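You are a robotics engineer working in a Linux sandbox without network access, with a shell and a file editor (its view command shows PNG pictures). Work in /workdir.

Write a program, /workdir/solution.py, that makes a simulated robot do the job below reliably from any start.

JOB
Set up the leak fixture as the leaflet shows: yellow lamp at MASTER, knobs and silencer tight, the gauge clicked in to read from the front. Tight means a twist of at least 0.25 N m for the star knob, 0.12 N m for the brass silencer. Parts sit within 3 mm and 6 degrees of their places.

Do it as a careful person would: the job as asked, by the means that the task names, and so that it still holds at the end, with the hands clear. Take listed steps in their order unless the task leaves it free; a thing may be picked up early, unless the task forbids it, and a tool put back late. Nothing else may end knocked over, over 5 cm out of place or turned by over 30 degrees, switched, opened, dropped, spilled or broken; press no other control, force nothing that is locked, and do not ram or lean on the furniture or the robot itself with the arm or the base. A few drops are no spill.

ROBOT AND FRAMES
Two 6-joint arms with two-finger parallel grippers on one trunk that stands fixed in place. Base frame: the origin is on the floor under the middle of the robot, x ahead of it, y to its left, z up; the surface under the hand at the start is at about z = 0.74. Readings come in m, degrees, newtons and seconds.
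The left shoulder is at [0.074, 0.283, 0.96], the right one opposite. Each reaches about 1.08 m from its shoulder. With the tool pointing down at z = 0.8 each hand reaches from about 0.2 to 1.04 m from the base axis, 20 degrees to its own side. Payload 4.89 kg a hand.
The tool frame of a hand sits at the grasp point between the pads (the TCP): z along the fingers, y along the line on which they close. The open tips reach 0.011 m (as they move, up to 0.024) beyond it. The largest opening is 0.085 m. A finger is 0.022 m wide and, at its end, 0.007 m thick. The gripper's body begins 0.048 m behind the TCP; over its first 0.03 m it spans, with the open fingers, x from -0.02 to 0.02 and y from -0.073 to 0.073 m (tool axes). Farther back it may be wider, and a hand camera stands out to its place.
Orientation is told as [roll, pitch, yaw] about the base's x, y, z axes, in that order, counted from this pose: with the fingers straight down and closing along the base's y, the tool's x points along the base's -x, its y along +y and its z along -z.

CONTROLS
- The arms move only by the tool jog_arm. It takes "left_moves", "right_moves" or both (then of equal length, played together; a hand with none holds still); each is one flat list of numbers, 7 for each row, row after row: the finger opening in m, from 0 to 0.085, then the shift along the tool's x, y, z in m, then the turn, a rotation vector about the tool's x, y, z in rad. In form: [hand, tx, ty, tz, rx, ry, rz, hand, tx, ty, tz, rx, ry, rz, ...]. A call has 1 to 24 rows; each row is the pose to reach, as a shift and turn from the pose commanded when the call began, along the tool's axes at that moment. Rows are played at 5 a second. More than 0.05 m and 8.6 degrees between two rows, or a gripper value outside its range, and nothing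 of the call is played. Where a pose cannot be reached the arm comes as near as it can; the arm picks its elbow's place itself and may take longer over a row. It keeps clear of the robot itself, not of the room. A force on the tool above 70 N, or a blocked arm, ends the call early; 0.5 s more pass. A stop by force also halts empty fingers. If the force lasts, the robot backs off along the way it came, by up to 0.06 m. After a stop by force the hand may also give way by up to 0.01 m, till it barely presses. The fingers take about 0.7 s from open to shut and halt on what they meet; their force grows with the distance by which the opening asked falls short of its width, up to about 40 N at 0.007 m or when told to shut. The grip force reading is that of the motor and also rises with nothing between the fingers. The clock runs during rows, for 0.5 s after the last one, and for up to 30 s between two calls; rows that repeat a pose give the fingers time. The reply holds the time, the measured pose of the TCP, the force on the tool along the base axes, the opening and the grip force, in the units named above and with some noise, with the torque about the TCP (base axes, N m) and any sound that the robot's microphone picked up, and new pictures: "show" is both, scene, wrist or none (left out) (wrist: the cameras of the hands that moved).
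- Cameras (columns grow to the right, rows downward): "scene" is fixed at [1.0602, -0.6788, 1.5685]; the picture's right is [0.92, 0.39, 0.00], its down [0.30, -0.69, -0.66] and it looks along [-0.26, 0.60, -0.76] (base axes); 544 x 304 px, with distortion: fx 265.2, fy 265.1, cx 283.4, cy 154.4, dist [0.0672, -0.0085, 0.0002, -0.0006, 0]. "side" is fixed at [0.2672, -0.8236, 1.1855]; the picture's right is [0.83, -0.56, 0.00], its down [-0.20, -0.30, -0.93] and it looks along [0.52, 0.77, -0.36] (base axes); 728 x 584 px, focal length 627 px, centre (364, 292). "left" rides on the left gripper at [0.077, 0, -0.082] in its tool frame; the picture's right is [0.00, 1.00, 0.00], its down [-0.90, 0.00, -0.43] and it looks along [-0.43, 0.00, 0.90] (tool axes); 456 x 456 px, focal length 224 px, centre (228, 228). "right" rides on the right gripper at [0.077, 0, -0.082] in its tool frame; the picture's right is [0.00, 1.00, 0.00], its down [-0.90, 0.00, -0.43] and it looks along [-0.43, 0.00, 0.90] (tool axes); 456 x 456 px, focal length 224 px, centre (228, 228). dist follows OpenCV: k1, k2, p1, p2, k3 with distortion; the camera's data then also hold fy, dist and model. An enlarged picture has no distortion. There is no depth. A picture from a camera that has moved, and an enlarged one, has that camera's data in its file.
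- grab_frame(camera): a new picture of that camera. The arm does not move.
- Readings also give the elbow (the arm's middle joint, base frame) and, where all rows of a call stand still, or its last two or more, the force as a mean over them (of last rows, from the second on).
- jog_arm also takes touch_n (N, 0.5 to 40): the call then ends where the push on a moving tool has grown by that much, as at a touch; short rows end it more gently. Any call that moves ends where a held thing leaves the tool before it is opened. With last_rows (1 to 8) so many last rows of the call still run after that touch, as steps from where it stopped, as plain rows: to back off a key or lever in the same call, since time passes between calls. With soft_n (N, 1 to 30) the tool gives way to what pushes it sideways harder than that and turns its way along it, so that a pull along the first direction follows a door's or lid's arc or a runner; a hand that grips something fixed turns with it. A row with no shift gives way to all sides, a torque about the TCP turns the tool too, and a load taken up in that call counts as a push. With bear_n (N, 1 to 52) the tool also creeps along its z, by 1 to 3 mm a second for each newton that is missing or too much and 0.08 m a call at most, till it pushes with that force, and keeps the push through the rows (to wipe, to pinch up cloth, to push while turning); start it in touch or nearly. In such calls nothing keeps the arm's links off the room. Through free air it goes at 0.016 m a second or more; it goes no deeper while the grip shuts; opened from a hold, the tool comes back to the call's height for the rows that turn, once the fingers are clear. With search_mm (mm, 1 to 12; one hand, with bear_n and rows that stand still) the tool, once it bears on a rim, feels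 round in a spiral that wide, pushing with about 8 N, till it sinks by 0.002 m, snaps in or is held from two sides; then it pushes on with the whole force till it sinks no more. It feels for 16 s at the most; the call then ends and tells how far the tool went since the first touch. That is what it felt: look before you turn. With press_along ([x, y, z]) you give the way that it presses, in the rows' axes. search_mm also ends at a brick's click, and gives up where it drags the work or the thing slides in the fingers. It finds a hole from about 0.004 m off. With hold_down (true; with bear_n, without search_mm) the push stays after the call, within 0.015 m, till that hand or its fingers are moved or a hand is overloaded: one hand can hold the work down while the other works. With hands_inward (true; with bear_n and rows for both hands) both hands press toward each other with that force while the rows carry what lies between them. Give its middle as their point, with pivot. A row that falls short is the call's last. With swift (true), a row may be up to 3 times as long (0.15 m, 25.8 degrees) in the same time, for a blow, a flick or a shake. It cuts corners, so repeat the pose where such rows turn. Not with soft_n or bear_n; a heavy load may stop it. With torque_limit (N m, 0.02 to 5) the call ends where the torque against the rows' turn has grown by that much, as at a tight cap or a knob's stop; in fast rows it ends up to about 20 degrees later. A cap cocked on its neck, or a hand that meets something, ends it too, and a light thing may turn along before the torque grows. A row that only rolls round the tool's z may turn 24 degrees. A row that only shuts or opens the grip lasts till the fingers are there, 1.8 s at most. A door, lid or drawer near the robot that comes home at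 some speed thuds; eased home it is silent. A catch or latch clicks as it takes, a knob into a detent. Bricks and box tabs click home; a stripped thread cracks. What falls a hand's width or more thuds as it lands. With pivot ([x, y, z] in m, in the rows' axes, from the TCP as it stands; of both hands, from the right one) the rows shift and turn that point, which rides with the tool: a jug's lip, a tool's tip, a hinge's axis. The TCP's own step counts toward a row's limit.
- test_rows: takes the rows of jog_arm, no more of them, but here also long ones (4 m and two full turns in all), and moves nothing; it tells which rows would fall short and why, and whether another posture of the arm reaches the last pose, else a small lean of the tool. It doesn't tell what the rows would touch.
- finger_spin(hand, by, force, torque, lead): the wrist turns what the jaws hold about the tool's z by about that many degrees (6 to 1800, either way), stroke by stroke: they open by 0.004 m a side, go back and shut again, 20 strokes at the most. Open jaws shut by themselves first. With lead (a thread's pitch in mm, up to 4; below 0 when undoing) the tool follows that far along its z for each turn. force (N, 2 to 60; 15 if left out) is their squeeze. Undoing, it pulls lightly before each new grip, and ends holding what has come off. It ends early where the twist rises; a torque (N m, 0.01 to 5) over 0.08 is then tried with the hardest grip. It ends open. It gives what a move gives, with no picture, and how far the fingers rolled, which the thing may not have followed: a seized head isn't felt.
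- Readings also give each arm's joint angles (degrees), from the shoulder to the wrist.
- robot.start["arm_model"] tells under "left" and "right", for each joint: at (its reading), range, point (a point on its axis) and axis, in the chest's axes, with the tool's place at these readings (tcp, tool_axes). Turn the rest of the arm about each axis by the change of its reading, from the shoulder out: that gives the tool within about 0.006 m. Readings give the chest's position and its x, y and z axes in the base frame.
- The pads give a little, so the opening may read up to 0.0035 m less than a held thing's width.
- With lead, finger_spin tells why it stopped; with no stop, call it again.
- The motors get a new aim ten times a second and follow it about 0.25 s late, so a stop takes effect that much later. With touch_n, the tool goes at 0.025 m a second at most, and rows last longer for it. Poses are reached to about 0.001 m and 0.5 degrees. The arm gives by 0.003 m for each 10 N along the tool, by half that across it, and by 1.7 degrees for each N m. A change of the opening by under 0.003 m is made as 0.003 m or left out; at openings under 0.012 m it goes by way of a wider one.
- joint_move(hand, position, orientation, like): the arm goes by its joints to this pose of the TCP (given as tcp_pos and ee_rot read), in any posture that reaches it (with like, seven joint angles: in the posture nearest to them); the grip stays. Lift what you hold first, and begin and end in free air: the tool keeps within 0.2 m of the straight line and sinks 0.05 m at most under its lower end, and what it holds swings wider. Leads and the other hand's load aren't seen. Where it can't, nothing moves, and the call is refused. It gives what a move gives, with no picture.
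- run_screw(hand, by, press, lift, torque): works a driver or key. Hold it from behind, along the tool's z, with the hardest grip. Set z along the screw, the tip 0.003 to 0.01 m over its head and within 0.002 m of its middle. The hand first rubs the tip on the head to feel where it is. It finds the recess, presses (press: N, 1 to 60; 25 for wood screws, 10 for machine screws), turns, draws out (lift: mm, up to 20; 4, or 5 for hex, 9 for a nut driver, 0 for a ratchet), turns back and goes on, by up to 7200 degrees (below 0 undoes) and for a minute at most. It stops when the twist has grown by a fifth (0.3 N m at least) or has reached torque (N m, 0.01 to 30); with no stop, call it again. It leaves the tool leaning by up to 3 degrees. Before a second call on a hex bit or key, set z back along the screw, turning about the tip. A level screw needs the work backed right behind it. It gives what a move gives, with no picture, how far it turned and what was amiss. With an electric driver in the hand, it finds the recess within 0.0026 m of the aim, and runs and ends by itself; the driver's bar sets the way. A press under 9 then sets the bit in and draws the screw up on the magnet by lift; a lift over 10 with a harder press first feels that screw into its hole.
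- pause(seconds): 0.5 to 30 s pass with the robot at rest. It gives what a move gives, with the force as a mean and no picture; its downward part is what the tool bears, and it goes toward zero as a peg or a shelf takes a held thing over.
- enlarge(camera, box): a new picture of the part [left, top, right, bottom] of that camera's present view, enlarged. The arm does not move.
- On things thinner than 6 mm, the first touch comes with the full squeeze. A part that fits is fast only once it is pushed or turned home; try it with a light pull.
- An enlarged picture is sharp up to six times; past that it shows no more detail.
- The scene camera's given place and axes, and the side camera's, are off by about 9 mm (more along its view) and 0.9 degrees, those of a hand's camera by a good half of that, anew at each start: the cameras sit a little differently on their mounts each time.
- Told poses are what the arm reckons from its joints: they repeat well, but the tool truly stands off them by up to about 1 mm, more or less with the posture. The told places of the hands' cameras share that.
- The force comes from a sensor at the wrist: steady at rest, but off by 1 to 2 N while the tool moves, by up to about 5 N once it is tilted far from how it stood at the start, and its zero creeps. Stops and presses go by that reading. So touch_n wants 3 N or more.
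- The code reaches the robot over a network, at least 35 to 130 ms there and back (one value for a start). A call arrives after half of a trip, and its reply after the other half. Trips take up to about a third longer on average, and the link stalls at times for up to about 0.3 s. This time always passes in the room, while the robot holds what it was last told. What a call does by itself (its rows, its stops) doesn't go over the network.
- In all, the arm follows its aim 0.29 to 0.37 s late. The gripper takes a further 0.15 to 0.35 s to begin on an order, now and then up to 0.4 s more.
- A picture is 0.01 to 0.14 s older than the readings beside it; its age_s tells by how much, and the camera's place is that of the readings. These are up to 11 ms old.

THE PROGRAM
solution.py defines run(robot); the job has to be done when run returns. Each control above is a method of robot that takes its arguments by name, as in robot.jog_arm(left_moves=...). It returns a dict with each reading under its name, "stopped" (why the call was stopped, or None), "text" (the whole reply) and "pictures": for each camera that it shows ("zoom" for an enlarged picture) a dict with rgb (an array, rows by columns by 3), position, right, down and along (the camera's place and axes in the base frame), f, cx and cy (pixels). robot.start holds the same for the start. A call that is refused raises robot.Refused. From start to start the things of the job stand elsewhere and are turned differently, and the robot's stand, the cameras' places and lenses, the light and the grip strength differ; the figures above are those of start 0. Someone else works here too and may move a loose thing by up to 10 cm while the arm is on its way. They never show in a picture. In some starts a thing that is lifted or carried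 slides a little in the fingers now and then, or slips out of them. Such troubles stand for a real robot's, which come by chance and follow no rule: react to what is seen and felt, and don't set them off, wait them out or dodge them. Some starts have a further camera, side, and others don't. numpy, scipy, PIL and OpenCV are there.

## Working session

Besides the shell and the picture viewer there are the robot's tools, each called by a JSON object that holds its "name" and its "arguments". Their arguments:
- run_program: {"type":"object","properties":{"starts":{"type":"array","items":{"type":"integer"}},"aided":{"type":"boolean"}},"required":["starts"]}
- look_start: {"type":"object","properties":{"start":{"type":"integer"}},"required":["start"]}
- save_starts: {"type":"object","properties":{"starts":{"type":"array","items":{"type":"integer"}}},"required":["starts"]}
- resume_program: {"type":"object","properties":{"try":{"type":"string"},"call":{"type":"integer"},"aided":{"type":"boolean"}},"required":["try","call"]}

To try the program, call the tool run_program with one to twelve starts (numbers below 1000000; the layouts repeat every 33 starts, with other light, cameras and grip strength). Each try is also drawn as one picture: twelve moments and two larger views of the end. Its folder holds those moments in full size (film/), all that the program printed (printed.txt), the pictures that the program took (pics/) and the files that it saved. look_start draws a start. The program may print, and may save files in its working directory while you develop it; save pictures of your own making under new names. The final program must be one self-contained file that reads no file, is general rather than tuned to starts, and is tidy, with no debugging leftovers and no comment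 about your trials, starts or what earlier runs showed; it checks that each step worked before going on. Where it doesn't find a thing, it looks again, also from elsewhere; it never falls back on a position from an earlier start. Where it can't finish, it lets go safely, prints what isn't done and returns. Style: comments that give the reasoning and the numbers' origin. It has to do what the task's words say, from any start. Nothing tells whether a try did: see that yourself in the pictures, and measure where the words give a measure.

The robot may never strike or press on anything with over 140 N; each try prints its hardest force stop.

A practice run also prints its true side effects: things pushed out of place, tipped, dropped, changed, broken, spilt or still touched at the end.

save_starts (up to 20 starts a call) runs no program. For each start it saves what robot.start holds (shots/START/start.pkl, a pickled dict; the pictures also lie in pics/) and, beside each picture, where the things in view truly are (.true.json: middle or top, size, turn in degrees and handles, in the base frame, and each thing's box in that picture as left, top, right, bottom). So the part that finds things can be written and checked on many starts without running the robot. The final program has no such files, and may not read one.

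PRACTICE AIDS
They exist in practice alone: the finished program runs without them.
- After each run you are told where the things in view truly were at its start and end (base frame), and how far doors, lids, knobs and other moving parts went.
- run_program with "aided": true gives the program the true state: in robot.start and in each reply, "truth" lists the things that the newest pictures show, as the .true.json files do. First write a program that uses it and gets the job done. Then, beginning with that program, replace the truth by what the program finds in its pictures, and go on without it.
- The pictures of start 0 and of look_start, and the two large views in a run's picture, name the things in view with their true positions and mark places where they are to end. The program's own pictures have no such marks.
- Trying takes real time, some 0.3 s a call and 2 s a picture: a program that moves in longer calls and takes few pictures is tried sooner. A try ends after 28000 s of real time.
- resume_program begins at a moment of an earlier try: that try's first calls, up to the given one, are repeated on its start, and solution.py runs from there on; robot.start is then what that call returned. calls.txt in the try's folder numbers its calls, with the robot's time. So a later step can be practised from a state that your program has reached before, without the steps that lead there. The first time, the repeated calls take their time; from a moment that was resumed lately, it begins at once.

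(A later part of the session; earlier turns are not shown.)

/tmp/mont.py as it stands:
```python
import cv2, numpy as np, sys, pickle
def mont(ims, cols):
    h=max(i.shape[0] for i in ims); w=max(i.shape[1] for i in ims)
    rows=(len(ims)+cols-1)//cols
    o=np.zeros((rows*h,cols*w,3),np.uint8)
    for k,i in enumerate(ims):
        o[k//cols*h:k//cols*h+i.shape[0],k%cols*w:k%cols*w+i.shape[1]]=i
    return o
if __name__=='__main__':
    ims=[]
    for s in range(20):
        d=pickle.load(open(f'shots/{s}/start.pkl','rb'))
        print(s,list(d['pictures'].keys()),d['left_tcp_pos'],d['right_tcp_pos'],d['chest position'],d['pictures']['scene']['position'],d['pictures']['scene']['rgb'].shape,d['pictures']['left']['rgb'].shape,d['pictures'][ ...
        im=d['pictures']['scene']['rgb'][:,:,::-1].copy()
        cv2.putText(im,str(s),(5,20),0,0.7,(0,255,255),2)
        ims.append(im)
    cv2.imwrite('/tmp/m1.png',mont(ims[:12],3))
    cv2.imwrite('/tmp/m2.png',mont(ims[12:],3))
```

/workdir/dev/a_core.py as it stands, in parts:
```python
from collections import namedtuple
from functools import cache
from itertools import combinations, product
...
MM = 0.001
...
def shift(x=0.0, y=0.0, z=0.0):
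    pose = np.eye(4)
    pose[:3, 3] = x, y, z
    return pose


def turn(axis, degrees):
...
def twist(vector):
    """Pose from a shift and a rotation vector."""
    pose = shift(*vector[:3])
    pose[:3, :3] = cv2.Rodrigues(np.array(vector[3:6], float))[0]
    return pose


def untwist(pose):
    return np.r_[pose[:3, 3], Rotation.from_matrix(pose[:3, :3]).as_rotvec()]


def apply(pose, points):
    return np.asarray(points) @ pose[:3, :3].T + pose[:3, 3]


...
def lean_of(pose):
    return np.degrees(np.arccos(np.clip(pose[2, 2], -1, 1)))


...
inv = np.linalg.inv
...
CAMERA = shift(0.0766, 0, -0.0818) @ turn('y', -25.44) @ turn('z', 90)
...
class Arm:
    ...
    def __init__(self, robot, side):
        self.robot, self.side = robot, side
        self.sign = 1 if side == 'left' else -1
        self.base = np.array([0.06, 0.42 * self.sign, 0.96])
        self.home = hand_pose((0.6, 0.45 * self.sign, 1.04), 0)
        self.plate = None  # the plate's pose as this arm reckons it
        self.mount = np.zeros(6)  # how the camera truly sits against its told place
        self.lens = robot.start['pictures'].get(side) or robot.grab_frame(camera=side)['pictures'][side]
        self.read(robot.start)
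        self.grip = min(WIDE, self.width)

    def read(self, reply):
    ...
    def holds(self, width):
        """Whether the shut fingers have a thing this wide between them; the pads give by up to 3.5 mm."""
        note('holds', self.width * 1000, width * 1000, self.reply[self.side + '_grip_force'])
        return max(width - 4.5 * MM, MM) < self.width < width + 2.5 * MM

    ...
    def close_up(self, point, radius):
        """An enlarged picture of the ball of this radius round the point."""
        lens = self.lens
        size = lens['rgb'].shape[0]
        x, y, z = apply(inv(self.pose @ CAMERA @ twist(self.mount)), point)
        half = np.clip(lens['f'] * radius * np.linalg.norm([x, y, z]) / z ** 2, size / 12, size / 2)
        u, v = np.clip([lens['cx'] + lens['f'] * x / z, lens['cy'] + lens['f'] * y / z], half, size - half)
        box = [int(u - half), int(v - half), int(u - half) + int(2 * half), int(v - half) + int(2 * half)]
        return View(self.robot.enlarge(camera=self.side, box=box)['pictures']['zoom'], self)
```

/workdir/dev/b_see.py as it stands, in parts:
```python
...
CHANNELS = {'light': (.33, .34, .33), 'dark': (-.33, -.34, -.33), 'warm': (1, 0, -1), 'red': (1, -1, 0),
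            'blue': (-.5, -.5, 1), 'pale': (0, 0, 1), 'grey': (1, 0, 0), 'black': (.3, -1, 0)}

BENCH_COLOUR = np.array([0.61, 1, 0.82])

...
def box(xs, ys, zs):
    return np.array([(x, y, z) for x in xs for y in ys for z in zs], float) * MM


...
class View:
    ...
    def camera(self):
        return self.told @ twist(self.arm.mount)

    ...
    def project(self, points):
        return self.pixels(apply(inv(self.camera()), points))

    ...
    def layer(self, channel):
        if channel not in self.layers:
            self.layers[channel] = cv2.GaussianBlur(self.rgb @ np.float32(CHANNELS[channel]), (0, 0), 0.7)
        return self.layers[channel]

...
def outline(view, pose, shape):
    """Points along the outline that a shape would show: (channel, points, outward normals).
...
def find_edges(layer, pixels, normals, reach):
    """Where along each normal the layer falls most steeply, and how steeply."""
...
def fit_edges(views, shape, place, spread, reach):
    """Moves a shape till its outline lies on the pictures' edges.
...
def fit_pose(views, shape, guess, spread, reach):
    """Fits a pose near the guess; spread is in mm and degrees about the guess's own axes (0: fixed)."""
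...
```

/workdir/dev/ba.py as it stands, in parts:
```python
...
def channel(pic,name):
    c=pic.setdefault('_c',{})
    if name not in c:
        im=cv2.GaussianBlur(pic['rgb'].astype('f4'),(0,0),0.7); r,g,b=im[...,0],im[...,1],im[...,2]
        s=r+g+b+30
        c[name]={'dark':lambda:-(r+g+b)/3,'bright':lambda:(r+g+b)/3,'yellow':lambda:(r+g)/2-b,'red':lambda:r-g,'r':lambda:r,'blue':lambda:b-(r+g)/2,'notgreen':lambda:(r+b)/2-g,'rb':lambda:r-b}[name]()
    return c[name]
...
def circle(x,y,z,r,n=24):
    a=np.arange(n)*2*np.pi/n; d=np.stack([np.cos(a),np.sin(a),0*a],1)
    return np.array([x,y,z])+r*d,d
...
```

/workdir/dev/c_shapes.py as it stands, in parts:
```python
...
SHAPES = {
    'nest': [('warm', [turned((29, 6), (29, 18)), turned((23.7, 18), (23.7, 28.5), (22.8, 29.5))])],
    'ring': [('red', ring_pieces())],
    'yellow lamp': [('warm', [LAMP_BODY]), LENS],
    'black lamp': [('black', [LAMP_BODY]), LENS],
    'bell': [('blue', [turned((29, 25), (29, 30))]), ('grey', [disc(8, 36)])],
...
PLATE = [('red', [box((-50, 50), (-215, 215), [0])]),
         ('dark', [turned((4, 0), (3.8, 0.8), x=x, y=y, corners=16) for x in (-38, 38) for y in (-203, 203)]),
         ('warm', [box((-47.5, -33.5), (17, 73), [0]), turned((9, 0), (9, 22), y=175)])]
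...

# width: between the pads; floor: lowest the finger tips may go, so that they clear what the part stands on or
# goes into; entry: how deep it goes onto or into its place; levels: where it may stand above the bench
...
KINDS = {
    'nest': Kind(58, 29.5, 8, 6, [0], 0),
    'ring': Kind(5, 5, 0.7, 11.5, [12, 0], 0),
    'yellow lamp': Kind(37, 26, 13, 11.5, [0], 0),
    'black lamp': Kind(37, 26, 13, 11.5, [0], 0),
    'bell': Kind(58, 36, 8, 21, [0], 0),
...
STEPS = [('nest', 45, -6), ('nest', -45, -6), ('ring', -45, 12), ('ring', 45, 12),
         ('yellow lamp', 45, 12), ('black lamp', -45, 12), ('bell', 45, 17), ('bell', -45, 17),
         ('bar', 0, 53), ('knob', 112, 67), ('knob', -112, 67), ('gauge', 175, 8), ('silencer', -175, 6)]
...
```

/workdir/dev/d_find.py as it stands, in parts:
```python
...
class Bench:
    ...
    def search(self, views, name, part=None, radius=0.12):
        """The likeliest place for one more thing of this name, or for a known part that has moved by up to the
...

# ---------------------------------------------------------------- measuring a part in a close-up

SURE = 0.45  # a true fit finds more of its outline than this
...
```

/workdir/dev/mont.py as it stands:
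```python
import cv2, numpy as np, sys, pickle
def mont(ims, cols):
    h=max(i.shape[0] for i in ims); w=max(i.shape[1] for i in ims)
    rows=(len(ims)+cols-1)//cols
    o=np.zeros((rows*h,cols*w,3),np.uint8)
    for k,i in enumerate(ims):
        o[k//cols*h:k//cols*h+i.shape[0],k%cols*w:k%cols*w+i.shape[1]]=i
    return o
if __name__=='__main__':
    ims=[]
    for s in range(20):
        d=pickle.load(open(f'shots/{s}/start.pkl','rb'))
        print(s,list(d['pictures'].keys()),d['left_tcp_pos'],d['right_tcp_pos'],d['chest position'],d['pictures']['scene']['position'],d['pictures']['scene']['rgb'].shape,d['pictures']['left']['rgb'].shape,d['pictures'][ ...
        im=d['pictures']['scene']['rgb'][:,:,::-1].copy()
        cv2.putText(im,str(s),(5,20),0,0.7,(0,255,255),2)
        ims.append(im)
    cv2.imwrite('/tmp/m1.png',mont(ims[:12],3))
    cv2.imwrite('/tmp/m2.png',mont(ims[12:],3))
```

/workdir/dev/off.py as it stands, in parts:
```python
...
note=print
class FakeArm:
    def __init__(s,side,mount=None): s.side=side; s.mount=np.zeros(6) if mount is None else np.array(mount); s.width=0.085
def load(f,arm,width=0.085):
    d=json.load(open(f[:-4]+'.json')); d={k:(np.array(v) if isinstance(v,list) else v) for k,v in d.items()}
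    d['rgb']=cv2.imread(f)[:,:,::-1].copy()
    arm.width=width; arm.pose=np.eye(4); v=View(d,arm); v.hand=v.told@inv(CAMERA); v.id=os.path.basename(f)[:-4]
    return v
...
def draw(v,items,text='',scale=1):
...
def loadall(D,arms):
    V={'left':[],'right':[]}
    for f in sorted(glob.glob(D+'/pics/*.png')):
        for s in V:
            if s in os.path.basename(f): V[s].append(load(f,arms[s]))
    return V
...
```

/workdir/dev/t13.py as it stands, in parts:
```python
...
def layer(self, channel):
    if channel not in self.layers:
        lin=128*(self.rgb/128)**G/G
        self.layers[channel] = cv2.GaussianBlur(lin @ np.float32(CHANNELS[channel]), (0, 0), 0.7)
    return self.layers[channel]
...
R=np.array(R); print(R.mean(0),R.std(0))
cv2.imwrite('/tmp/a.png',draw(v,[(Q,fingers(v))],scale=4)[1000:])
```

```bash
cd /workdir/dev; python3 - <<'E'
s=open('a_core.py').read()
s=s.replace("self.mount = np.zeros(6)  #","self.mount = np.eye(4)  #").replace("CAMERA @ twist(self.mount)","CAMERA @ self.mount")
open('a_core.py','w').write(s)
s=open('b_see.py').read()
s=s.replace("self.told @ twist(self.arm.mount)","self.told @ self.arm.mount")
s=s.replace('''        if channel not in self.layers:
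            self.layers[channel] = cv2.GaussianBlur(self.rgb @ np.float32(CHANNELS[channel]), (0, 0), 0.7)
''','''        """The picture in one channel. Blur widens bright things; undoing part of the gamma puts edges back."""
        if channel not in self.layers:
            light = 128 / GAMMA * (self.rgb / 128) ** GAMMA
            self.layers[channel] = cv2.GaussianBlur(light @ np.float32(CHANNELS[channel]), (0, 0), 0.7)
''')
s=s.replace("BENCH_COLOUR = ","GAMMA = 1.45\nBENCH_COLOUR = ",1)
open('b_see.py','w').write(s)
s=open('c_shapes.py').read()
s=s.replace("# width: between the pads;","""# The light strips on the open fingers' sides, in the tool frame, as far as they have dark all round them.
STRIPS = [('light', [box([11], (44 * side, 49.1 * side), (-26.7, 1)) for side in (-1, 1)])]

# width: between the pads;""")
open('c_shapes.py','w').write(s)
s=open('d_find.py').read()
s=s.replace('''# ---------------------------------------------------------------- measuring a part in a close-up
''','''# ---------------------------------------------------------------- measuring by outlines

def fit_plate_and_mount(arm, views, guess):
    """Sets how the arm's camera truly sits and where the plate is. Returns the share of its outline found.

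    Errors of the mount turn with the hand while the plate stays, so views from all round tell the two apart.
    The fingers then fix the camera's place exactly, and it is left only to turn about them."""
    bare = copy(views[-1])
    bare.layers = {'hand': np.ones(bare.rgb.shape[:2], np.uint8)}
    for leeway, reach in ((0.005, 0.02), (1e-6, 0.004)):  # the mounts are off by about 5 mm and half a degree
        mount = arm.mount
        pivot = shift(*apply(inv(CAMERA @ mount), np.concatenate(STRIPS[0][1]).mean(0)))

        def plate(x):
            arm.mount = mount @ pivot @ twist(x[4:]) @ inv(pivot)
            return guess @ twist([*x[:3], 0, 0, x[3]])

        def fingers(x):
            arm.mount = mount @ shift(*x)
            return bare.hand

        x, share = fit_edges(views, PLATE, plate, [0.01, 0.01, min(1e-8 / leeway, MM), 0.02] + [leeway] * 3 + [0.01] * 3, reach)
        guess = arm.plate = plate(x)
        mount = arm.mount
        note('fingers', *fit_edges([bare], STRIPS, fingers, [0.002] * 3, 0.0025))
        for view in views:
            view.layers.pop('hand', None)
    return share

''')
open('d_find.py','w').write(s)
s=open('a_core.py').read()
s=s.replace("from functools import cache","from copy import copy\nfrom functools import cache")
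open('a_core.py','w').write(s)
s=open('off.py').read()
s=s.replace("s.mount=np.zeros(6) if mount is None else np.array(mount)","s.mount=np.eye(4) if mount is None else twist(mount)")
open('off.py','w').write(s)
E
cat > t15.py <<'E'
from off import *
import off
np.set_printoptions(suppress=True,linewidth=200,precision=2)
RUNS={'013_start3':(.94,0),'013_start5':(.89,0),'013_start9':(.89,-.05),'013_start15':(.89,-.1),'014_start1':(.89,-.1),'014_start3':(.94,0)}
off.GAMMA=float(sys.argv[1])
off.note=lambda t,x,s:print(x*1000,round(s,2),end=' ')
R=[];M={}
for run,(px,py) in RUNS.items():
    arms={s:FakeArm(s) for s in('left','right')}
    V=loadall('../runs/'+run,arms); g=shift(px,py,.762)
    for s,a in arms.items():
        sh=fit_plate_and_mount(a,V[s][:9],g); x=untwist(inv(g)@a.plate)[[0,1,2,5]]*1000; R.append(x)
        print(run,s,x,untwist(a.mount)*1000,round(sh,2)); M[run,s]=(a.mount,a.plate)
R=np.array(R); print(R.mean(0),R.std(0))
pickle.dump(M,open('/tmp/M2.pkl','wb'))
E
python3 t15.py 1.2 | tail -1; python3 t15.py 1.7 | tail -1; python3 t15.py 1.45
```

```text
[-0.28  0.15  0.47 -0.55] [0.87 0.81 0.5  1.57]
[ 0.01  0.23 -0.4   0.35] [0.81 0.76 0.4  1.3 ]
[0.1  0.53 0.26] 0.9 [-0.05 -0.01 -0.02] 0.9 013_start3 left [0.1  1.35 0.31 2.18] [ 6.32 -0.83  8.26  5.74  4.53  3.99] 0.84
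[ 0.17 -0.03  0.16] 0.89 [ 0. -0. -0.] 0.89 013_start3 right [ 0.26  0.02 -0.25  0.07] [-0.55 -2.76 -2.58  4.19  1.05  9.61] 0.88
[ 0.2  -0.59 -0.02] 0.87 [ 0.03  0.02 -0.03] 0.87 013_start5 left [ 0.78  0.7  -0.29  0.7 ] [0.34 6.02 0.21 0.74 6.48 2.73] 0.74
[ 0.08  0.36 -0.37] 0.91 [-0.01  0.    0.  ] 0.91 013_start5 right [ 0.   -0.62  0.48  0.2 ] [-1.08 -5.4   0.46 -3.18  7.51 -7.05] 0.73
[-0.56  0.4   0.27] 0.87 [-0.04 -0.02  0.05] 0.87 013_start9 left [ 1.23  0.92 -0.08  2.55] [-4.59 -0.37 -1.53 -3.47  5.93 -4.99] 0.83
[0.41 0.14 0.29] 0.88 [ 0.01  0.   -0.01] 0.88 013_start9 right [-1.11  0.15 -0.17  0.06] [-5.44 -4.2  -3.38 -5.64  6.85  7.09] 0.72
[ 0.54  0.39 -0.38] 0.86 [ 0.01  0.04 -0.1 ] 0.9 013_start15 left [-0.96 -0.52  0.67 -2.13] [-1.7  -0.21  5.6  -3.31  0.48  6.21] 0.66
[ 0.49 -0.67  0.84] 0.88 [ 0.02  0.05 -0.11] 0.9 013_start15 right [ 0.18  0.54 -1.01  0.17] [-0.66  5.02  0.96 -1.21  0.46 -2.38] 0.88
[-0.02  0.04  0.25] 0.9 [-0.02 -0.01  0.01] 0.9 014_start1 left [-1.86 -1.46 -0.21 -1.39] [ 3.22 -3.72  0.31 -1.67 -5.96 10.52] 0.7
[ 0.13  0.21 -0.18] 0.9 [ 0.   -0.01  0.  ] 0.9 014_start1 right [ 0.11  0.13  0.08 -0.68] [-4.   -0.36 -3.39  1.84 -3.35  6.18] 0.6
[0.09 0.51 0.08] 0.9 [-0.03 -0.01 -0.01] 0.9 014_start3 left [-0.08  1.28  0.25  0.42] [ 6.49 -0.82  8.29  5.57  3.79  5.4 ] 0.84
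[ 0.3   0.2  -0.19] 0.89 [0. 0. 0.] 0.88 014_start3 right [ 0.3  -0.08  0.12 -0.05] [-0.44 -2.84 -2.57  3.33  0.05  9.62] 0.88
[-0.09  0.2  -0.01  0.18] [0.81 0.79 0.42 1.24]
```

```bash
cd /workdir/dev; cat > t16.py <<'E'
from off import *
import off,re
np.set_printoptions(suppress=True,linewidth=200,precision=2)
M=pickle.load(open('/tmp/M2.pkl','rb'))
recs=[]
for run in ('014_start3','014_start1'):
    L=[l for l in open(f'../runs/{run}/printed.txt') if re.search(r'\] (inspect|hover|in hand|check|leg|=====) ',l)]
    Z=sorted(glob.glob(f'../runs/{run}/pics/*zoom.png')); i=0
    for j,l in enumerate(L):
        w=l.split()
        if w[1]=='=====': y=int(w[-1]); continue
        if w[1]=='leg': continue
        m=re.match(r'\[.*?\] (inspect|hover|in hand|check) ([a-z ]+?) \[',l); what,name=m.groups()
        if what=='inspect':
            side=L[j+1].split()[3]; nums=[float(x) for x in re.findall(r'-?\d+\.?\d*',l)]
            P=shift(*nums[4:7])@turn('z',nums[7])
        k=KINDS[name]; a=FakeArm(side); a.mount,a.plate=M[run,side]
        v=load(Z[i],a,{'hover':(k.width+10)*MM,'in hand':k.width*MM}.get(what,.085)); i+=1
        G=P
        if what=='in hand':
            G=min((v.hand@inv(h.pose) for h in holds(name)),key=lambda Q:lean_of(Q)*50+np.linalg.norm(v.project(apply(Q,[0,0,k.height*MM/2]))-228)*(name!='bar')+ (np.linalg.norm(Q[:2,3]-v.hand[:2,3])*1000 if name=='bar' else 0))
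        if what=='check': G=a.plate@shift(0,y*MM,[z for n,yy,z in STEPS if n==name][0]*MM)
        recs.append((what,name,v,G))
pickle.dump(recs,open('/tmp/recs.pkl','wb'))
E
cat > t17.py <<'E'
from off import *
import off
np.set_printoptions(suppress=True,linewidth=200,precision=1)
recs=pickle.load(open('/tmp/recs.pkl','rb')); ims=[]
for what,name,v,G in recs:
    if len(sys.argv)>1 and not any(a in (name,what) for a in sys.argv[1:]): continue
    if what=='in hand':
        place=lambda x: v.hand@twist([x[0],0,x[1],0,x[2],0])@inv(v.hand)@G
        x,sh=fit_edges([v],SHAPES[name],place,[.003,.003,.08],.006); P=place(x); d=x*[1000,1000,57.3]
        if name=='ring': P,sh=fit_pose([v],SHAPES[name],G,(3,3,3,6,6,0),.006); d=untwist(inv(G)@P)*np.repeat([1000,57.3],3)
    else:
        P,sh=fit_pose([v],SHAPES[name],G,(3,3,2,0,0,3*(name=='bar')),.004); d=(P[:3,3]-G[:3,3])*1000
    print(v.id,v.arm.side,what,name,d,round(sh,2))
    ims.append(draw(v,[(P,SHAPES[name])],f'{what} {sh:.2f}'))
cv2.imwrite('/tmp/a.png',mont(ims[:16],4))
E
python3 t16.py; python3 t17.py | sort -k3,5 -s; python3 t17.py 'in hand' >/dev/null
```

```text
250_zoom left check bell [ 0.4 -0.1 -0.1] 0.95
278_zoom left check bell [-0.3  0.2  0. ] 0.94
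220_zoom right check black lamp [-0.9 -0.4  0.1] 0.59
067_zoom left check nest [ 0.2 -0.4 -1.6] 0.69
095_zoom right check nest [ 0.8 -0.  -1.5] 0.61
075_zoom left check nest [ 0.4 -0.5 -1.2] 0.66
104_zoom right check nest [-0.3  0.1 -0.3] 0.68
169_zoom left check ring [-0.2 -2.5 -3.3] 0.39
145_zoom right check ring [-0.4 -0.7 -0. ] 0.52
191_zoom left check yellow lamp [-1.1  0.4  0.6] 0.6
287_zoom right hover bar [ 7.9 -3.5  9.4] 0.62
325_zoom left hover bar [ 1.2 -5.   5. ] 0.43
332_zoom left hover bar [ 0.9 -4.6  4.5] 0.43
340_zoom left hover bar [ 0.1 -0.1 -0.2] 0.38
347_zoom left hover bar [ 0.8 -4.9  4.8] 0.4
355_zoom left hover bar [ 1.  -3.3  3.3] 0.42
228_zoom left hover bell [0.4 0.3 0.1] 0.91
263_zoom left hover bell [0.5 0.3 0.5] 0.94
256_zoom left hover bell [0.7 0.2 0.2] 0.94
235_zoom left hover bell [0.8 0.3 0.3] 0.91
200_zoom right hover black lamp [ 1.1  0.6 -0.4] 0.64
049_zoom left hover nest [ 0.6  0.4 -0.2] 0.84
077_zoom right hover nest [ 0.5  0.1 -0.2] 0.84
049_zoom left hover nest [ 0.4  0.4 -0.7] 0.84
085_zoom right hover nest [ 0.6  0.2 -0.4] 0.82
101_zoom right hover ring [ 0.6 -0.2 -0.5] 0.77
129_zoom right hover ring [ 0.9  0.  -0.5] 0.76
153_zoom left hover ring [ 1.3 -0.  -0.6] 0.72
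110_zoom right hover ring [ 0.5 -0.2 -0.7] 0.8
118_zoom right hover ring [ 0.5 -0.5 -0.5] 0.81
131_zoom right hover ring [ 0.7 -0.2 -0.6] 0.82
143_zoom right hover ring [ 0.6 -0.6 -0.6] 0.81
151_zoom right hover ring [ 0.8 -0.4 -0.6] 0.78
158_zoom right hover ring [ 0.7 -0.2 -0.5] 0.79
174_zoom left hover yellow lamp [ 0.7 -0.1  0.4] 0.66
295_zoom right in hand bar [ 2.3  2.4 -1.3] 0.77
297_zoom right in hand bar [ 2.   2.7 -1.2] 0.74
299_zoom right in hand bar [ 2.   2.5 -1.1] 0.76
310_zoom right in hand bar [ 4.  -1.1 -2.3] 0.47
243_zoom left in hand bell [-7.7  4.9  2.3] 0.59
271_zoom left in hand bell [-0.7  0.5  0.4] 0.68
208_zoom right in hand black lamp [-0.9  0.7 -0.3] 0.57
210_zoom right in hand black lamp [-0.8  0.6 -0.3] 0.59
058_zoom left in hand nest [-1.6  0.   0.1] 0.8
086_zoom right in hand nest [-0.6  0.5  0.6] 0.92
059_zoom left in hand nest [-1.3  0.8  0.4] 0.9
061_zoom left in hand nest [-1.3  0.8  0.4] 0.89
094_zoom right in hand nest [-0.5  0.6  0.5] 0.89
109_zoom right in hand ring [-8.9  0.7 -1.1  3.  11.9  0. ] 0.67
116_zoom right in hand ring [-9.1  0.5  1.4 -2.8 12.1 -0. ] 0.73
137_zoom right in hand ring [-0.5  1.   1.  -2.2  4.5  0. ] 0.82
161_zoom left in hand ring [-1.7 -0.8 -0.5  2.1  2.3 -0. ] 0.79
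182_zoom left in hand yellow lamp [-1.7  1.6 -0. ] 0.61
184_zoom left in hand yellow lamp [-2.6  3.   1. ] 0.47
323_zoom left inspect bar [ 0.8  0.4 -1.1] 0.84
330_zoom left inspect bar [ 0.  -0.6 -0.6] 0.51
338_zoom left inspect bar [ 0.1 -0.5 -0.4] 0.51
345_zoom left inspect bar [ 0.1 -0.4 -0.6] 0.52
352_zoom left inspect bar [ 0.1 -0.4 -0.6] 0.52
285_zoom right inspect bar [-0.3  0.1 -0.3] 0.75
225_zoom left inspect bell [0.5 0.2 0.3] 0.81
254_zoom left inspect bell [0.5 0.2 0.2] 0.81
261_zoom left inspect bell [0.5 0.2 0.1] 0.83
233_zoom left inspect bell [0.6 0.2 0.1] 0.81
198_zoom right inspect black lamp [ 0.6  0.2 -0.6] 0.95
075_zoom right inspect nest [ 0.4  0.1 -0.3] 0.91
082_zoom right inspect nest [-0.1  0.2  0.5] 0.86
047_zoom left inspect nest [-0.2  0.3  0.6] 0.86
047_zoom left inspect nest [0.2 0.3 1. ] 0.88
098_zoom right inspect ring [ 0.7 -0.  -0.7] 0.78
127_zoom right inspect ring [ 0.7  0.1 -0.8] 0.82
151_zoom left inspect ring [ 1.  -0.5 -1.1] 0.68
108_zoom right inspect ring [ 0.6 -0.  -0.7] 0.8
116_zoom right inspect ring [ 0.8 -0.2 -1. ] 0.82
128_zoom right inspect ring [ 0.7 -0.1 -0.9] 0.8
141_zoom right inspect ring [ 0.8 -0.2 -1. ] 0.83
148_zoom right inspect ring [ 0.7 -0.2 -0.8] 0.79
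156_zoom right inspect ring [ 0.7 -0.2 -0.8] 0.81
172_zoom left inspect yellow lamp [ 0.4 -0.   0.4] 0.99
```

View /tmp/a.png

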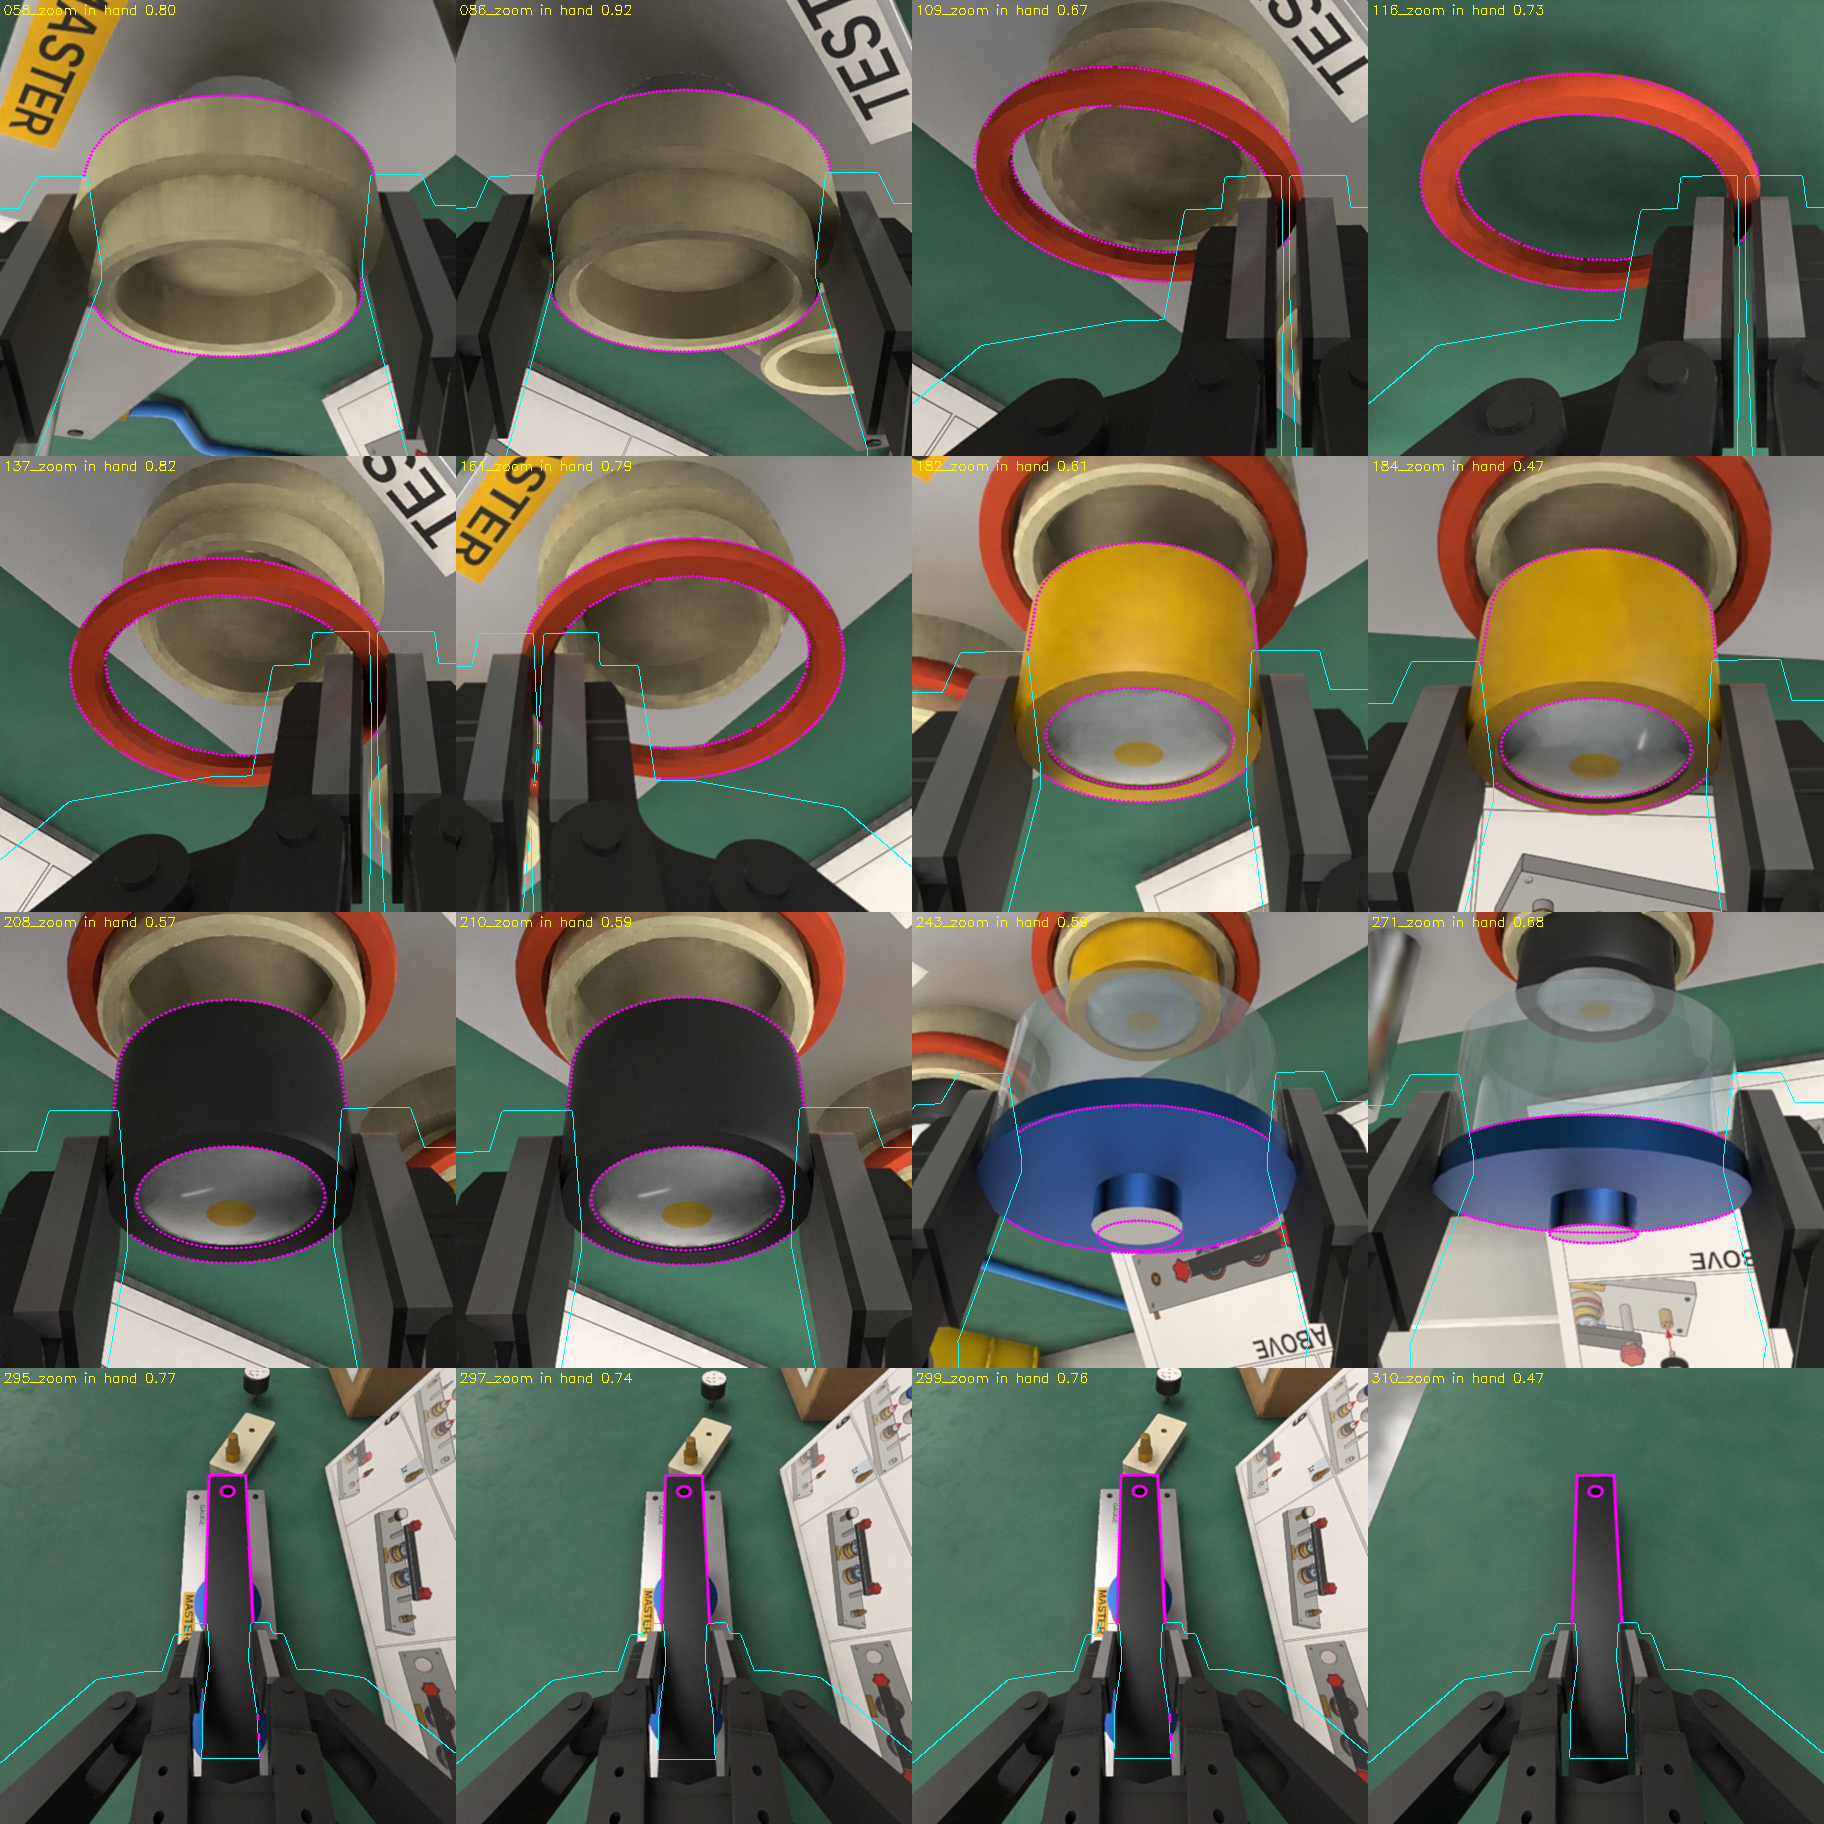

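```bash
cd /workdir/dev; cat > t18.py <<'E'
from off import *
recs=pickle.load(open('/tmp/recs.pkl','rb')); ims=[]
for what,name,v,G in recs[:58]:
    if v.id[:3] in ('330','325','200','174','067','220'):
        P,sh=fit_pose([v],SHAPES[name],G,(3,3,0,0,0,3*(name=='bar')),.004)
        sc=3 if name=='bar' else 1.35
        im=np.uint8(255*(v.rgb[:,:,::-1]/255)**.7); im=cv2.resize(im,None,fx=sc,fy=sc,interpolation=cv2.INTER_CUBIC)
        for ch,Q,N in outline(v,P,SHAPES[name]):
            px=v.project(apply(P,Q)); o,st=find_edges(v.layer(ch),px,N,2+v.zoom)
            for a,b in zip(px[::2],(px+o[:,None]*N)[::2]):
                cv2.circle(im,tuple(np.int32((a*sc-.5)*8)),6,(255,0,255),-1,cv2.LINE_AA,3); cv2.circle(im,tuple(np.int32((b*sc-.5)*8)),6,(0,255,255),-1,cv2.LINE_AA,3)
        if name=='bar': im=im[:615,380:995] if v.id[:3]=='330' else im[250:865,380:995]
        cv2.putText(im,f'{v.id} {sh:.2f}',(3,14),0,.5,(0,255,255)); ims.append(im[:615,:615])
cv2.imwrite('/tmp/a.png',mont(ims,3))
E
python3 t18.py
```

```text
(no output)
```

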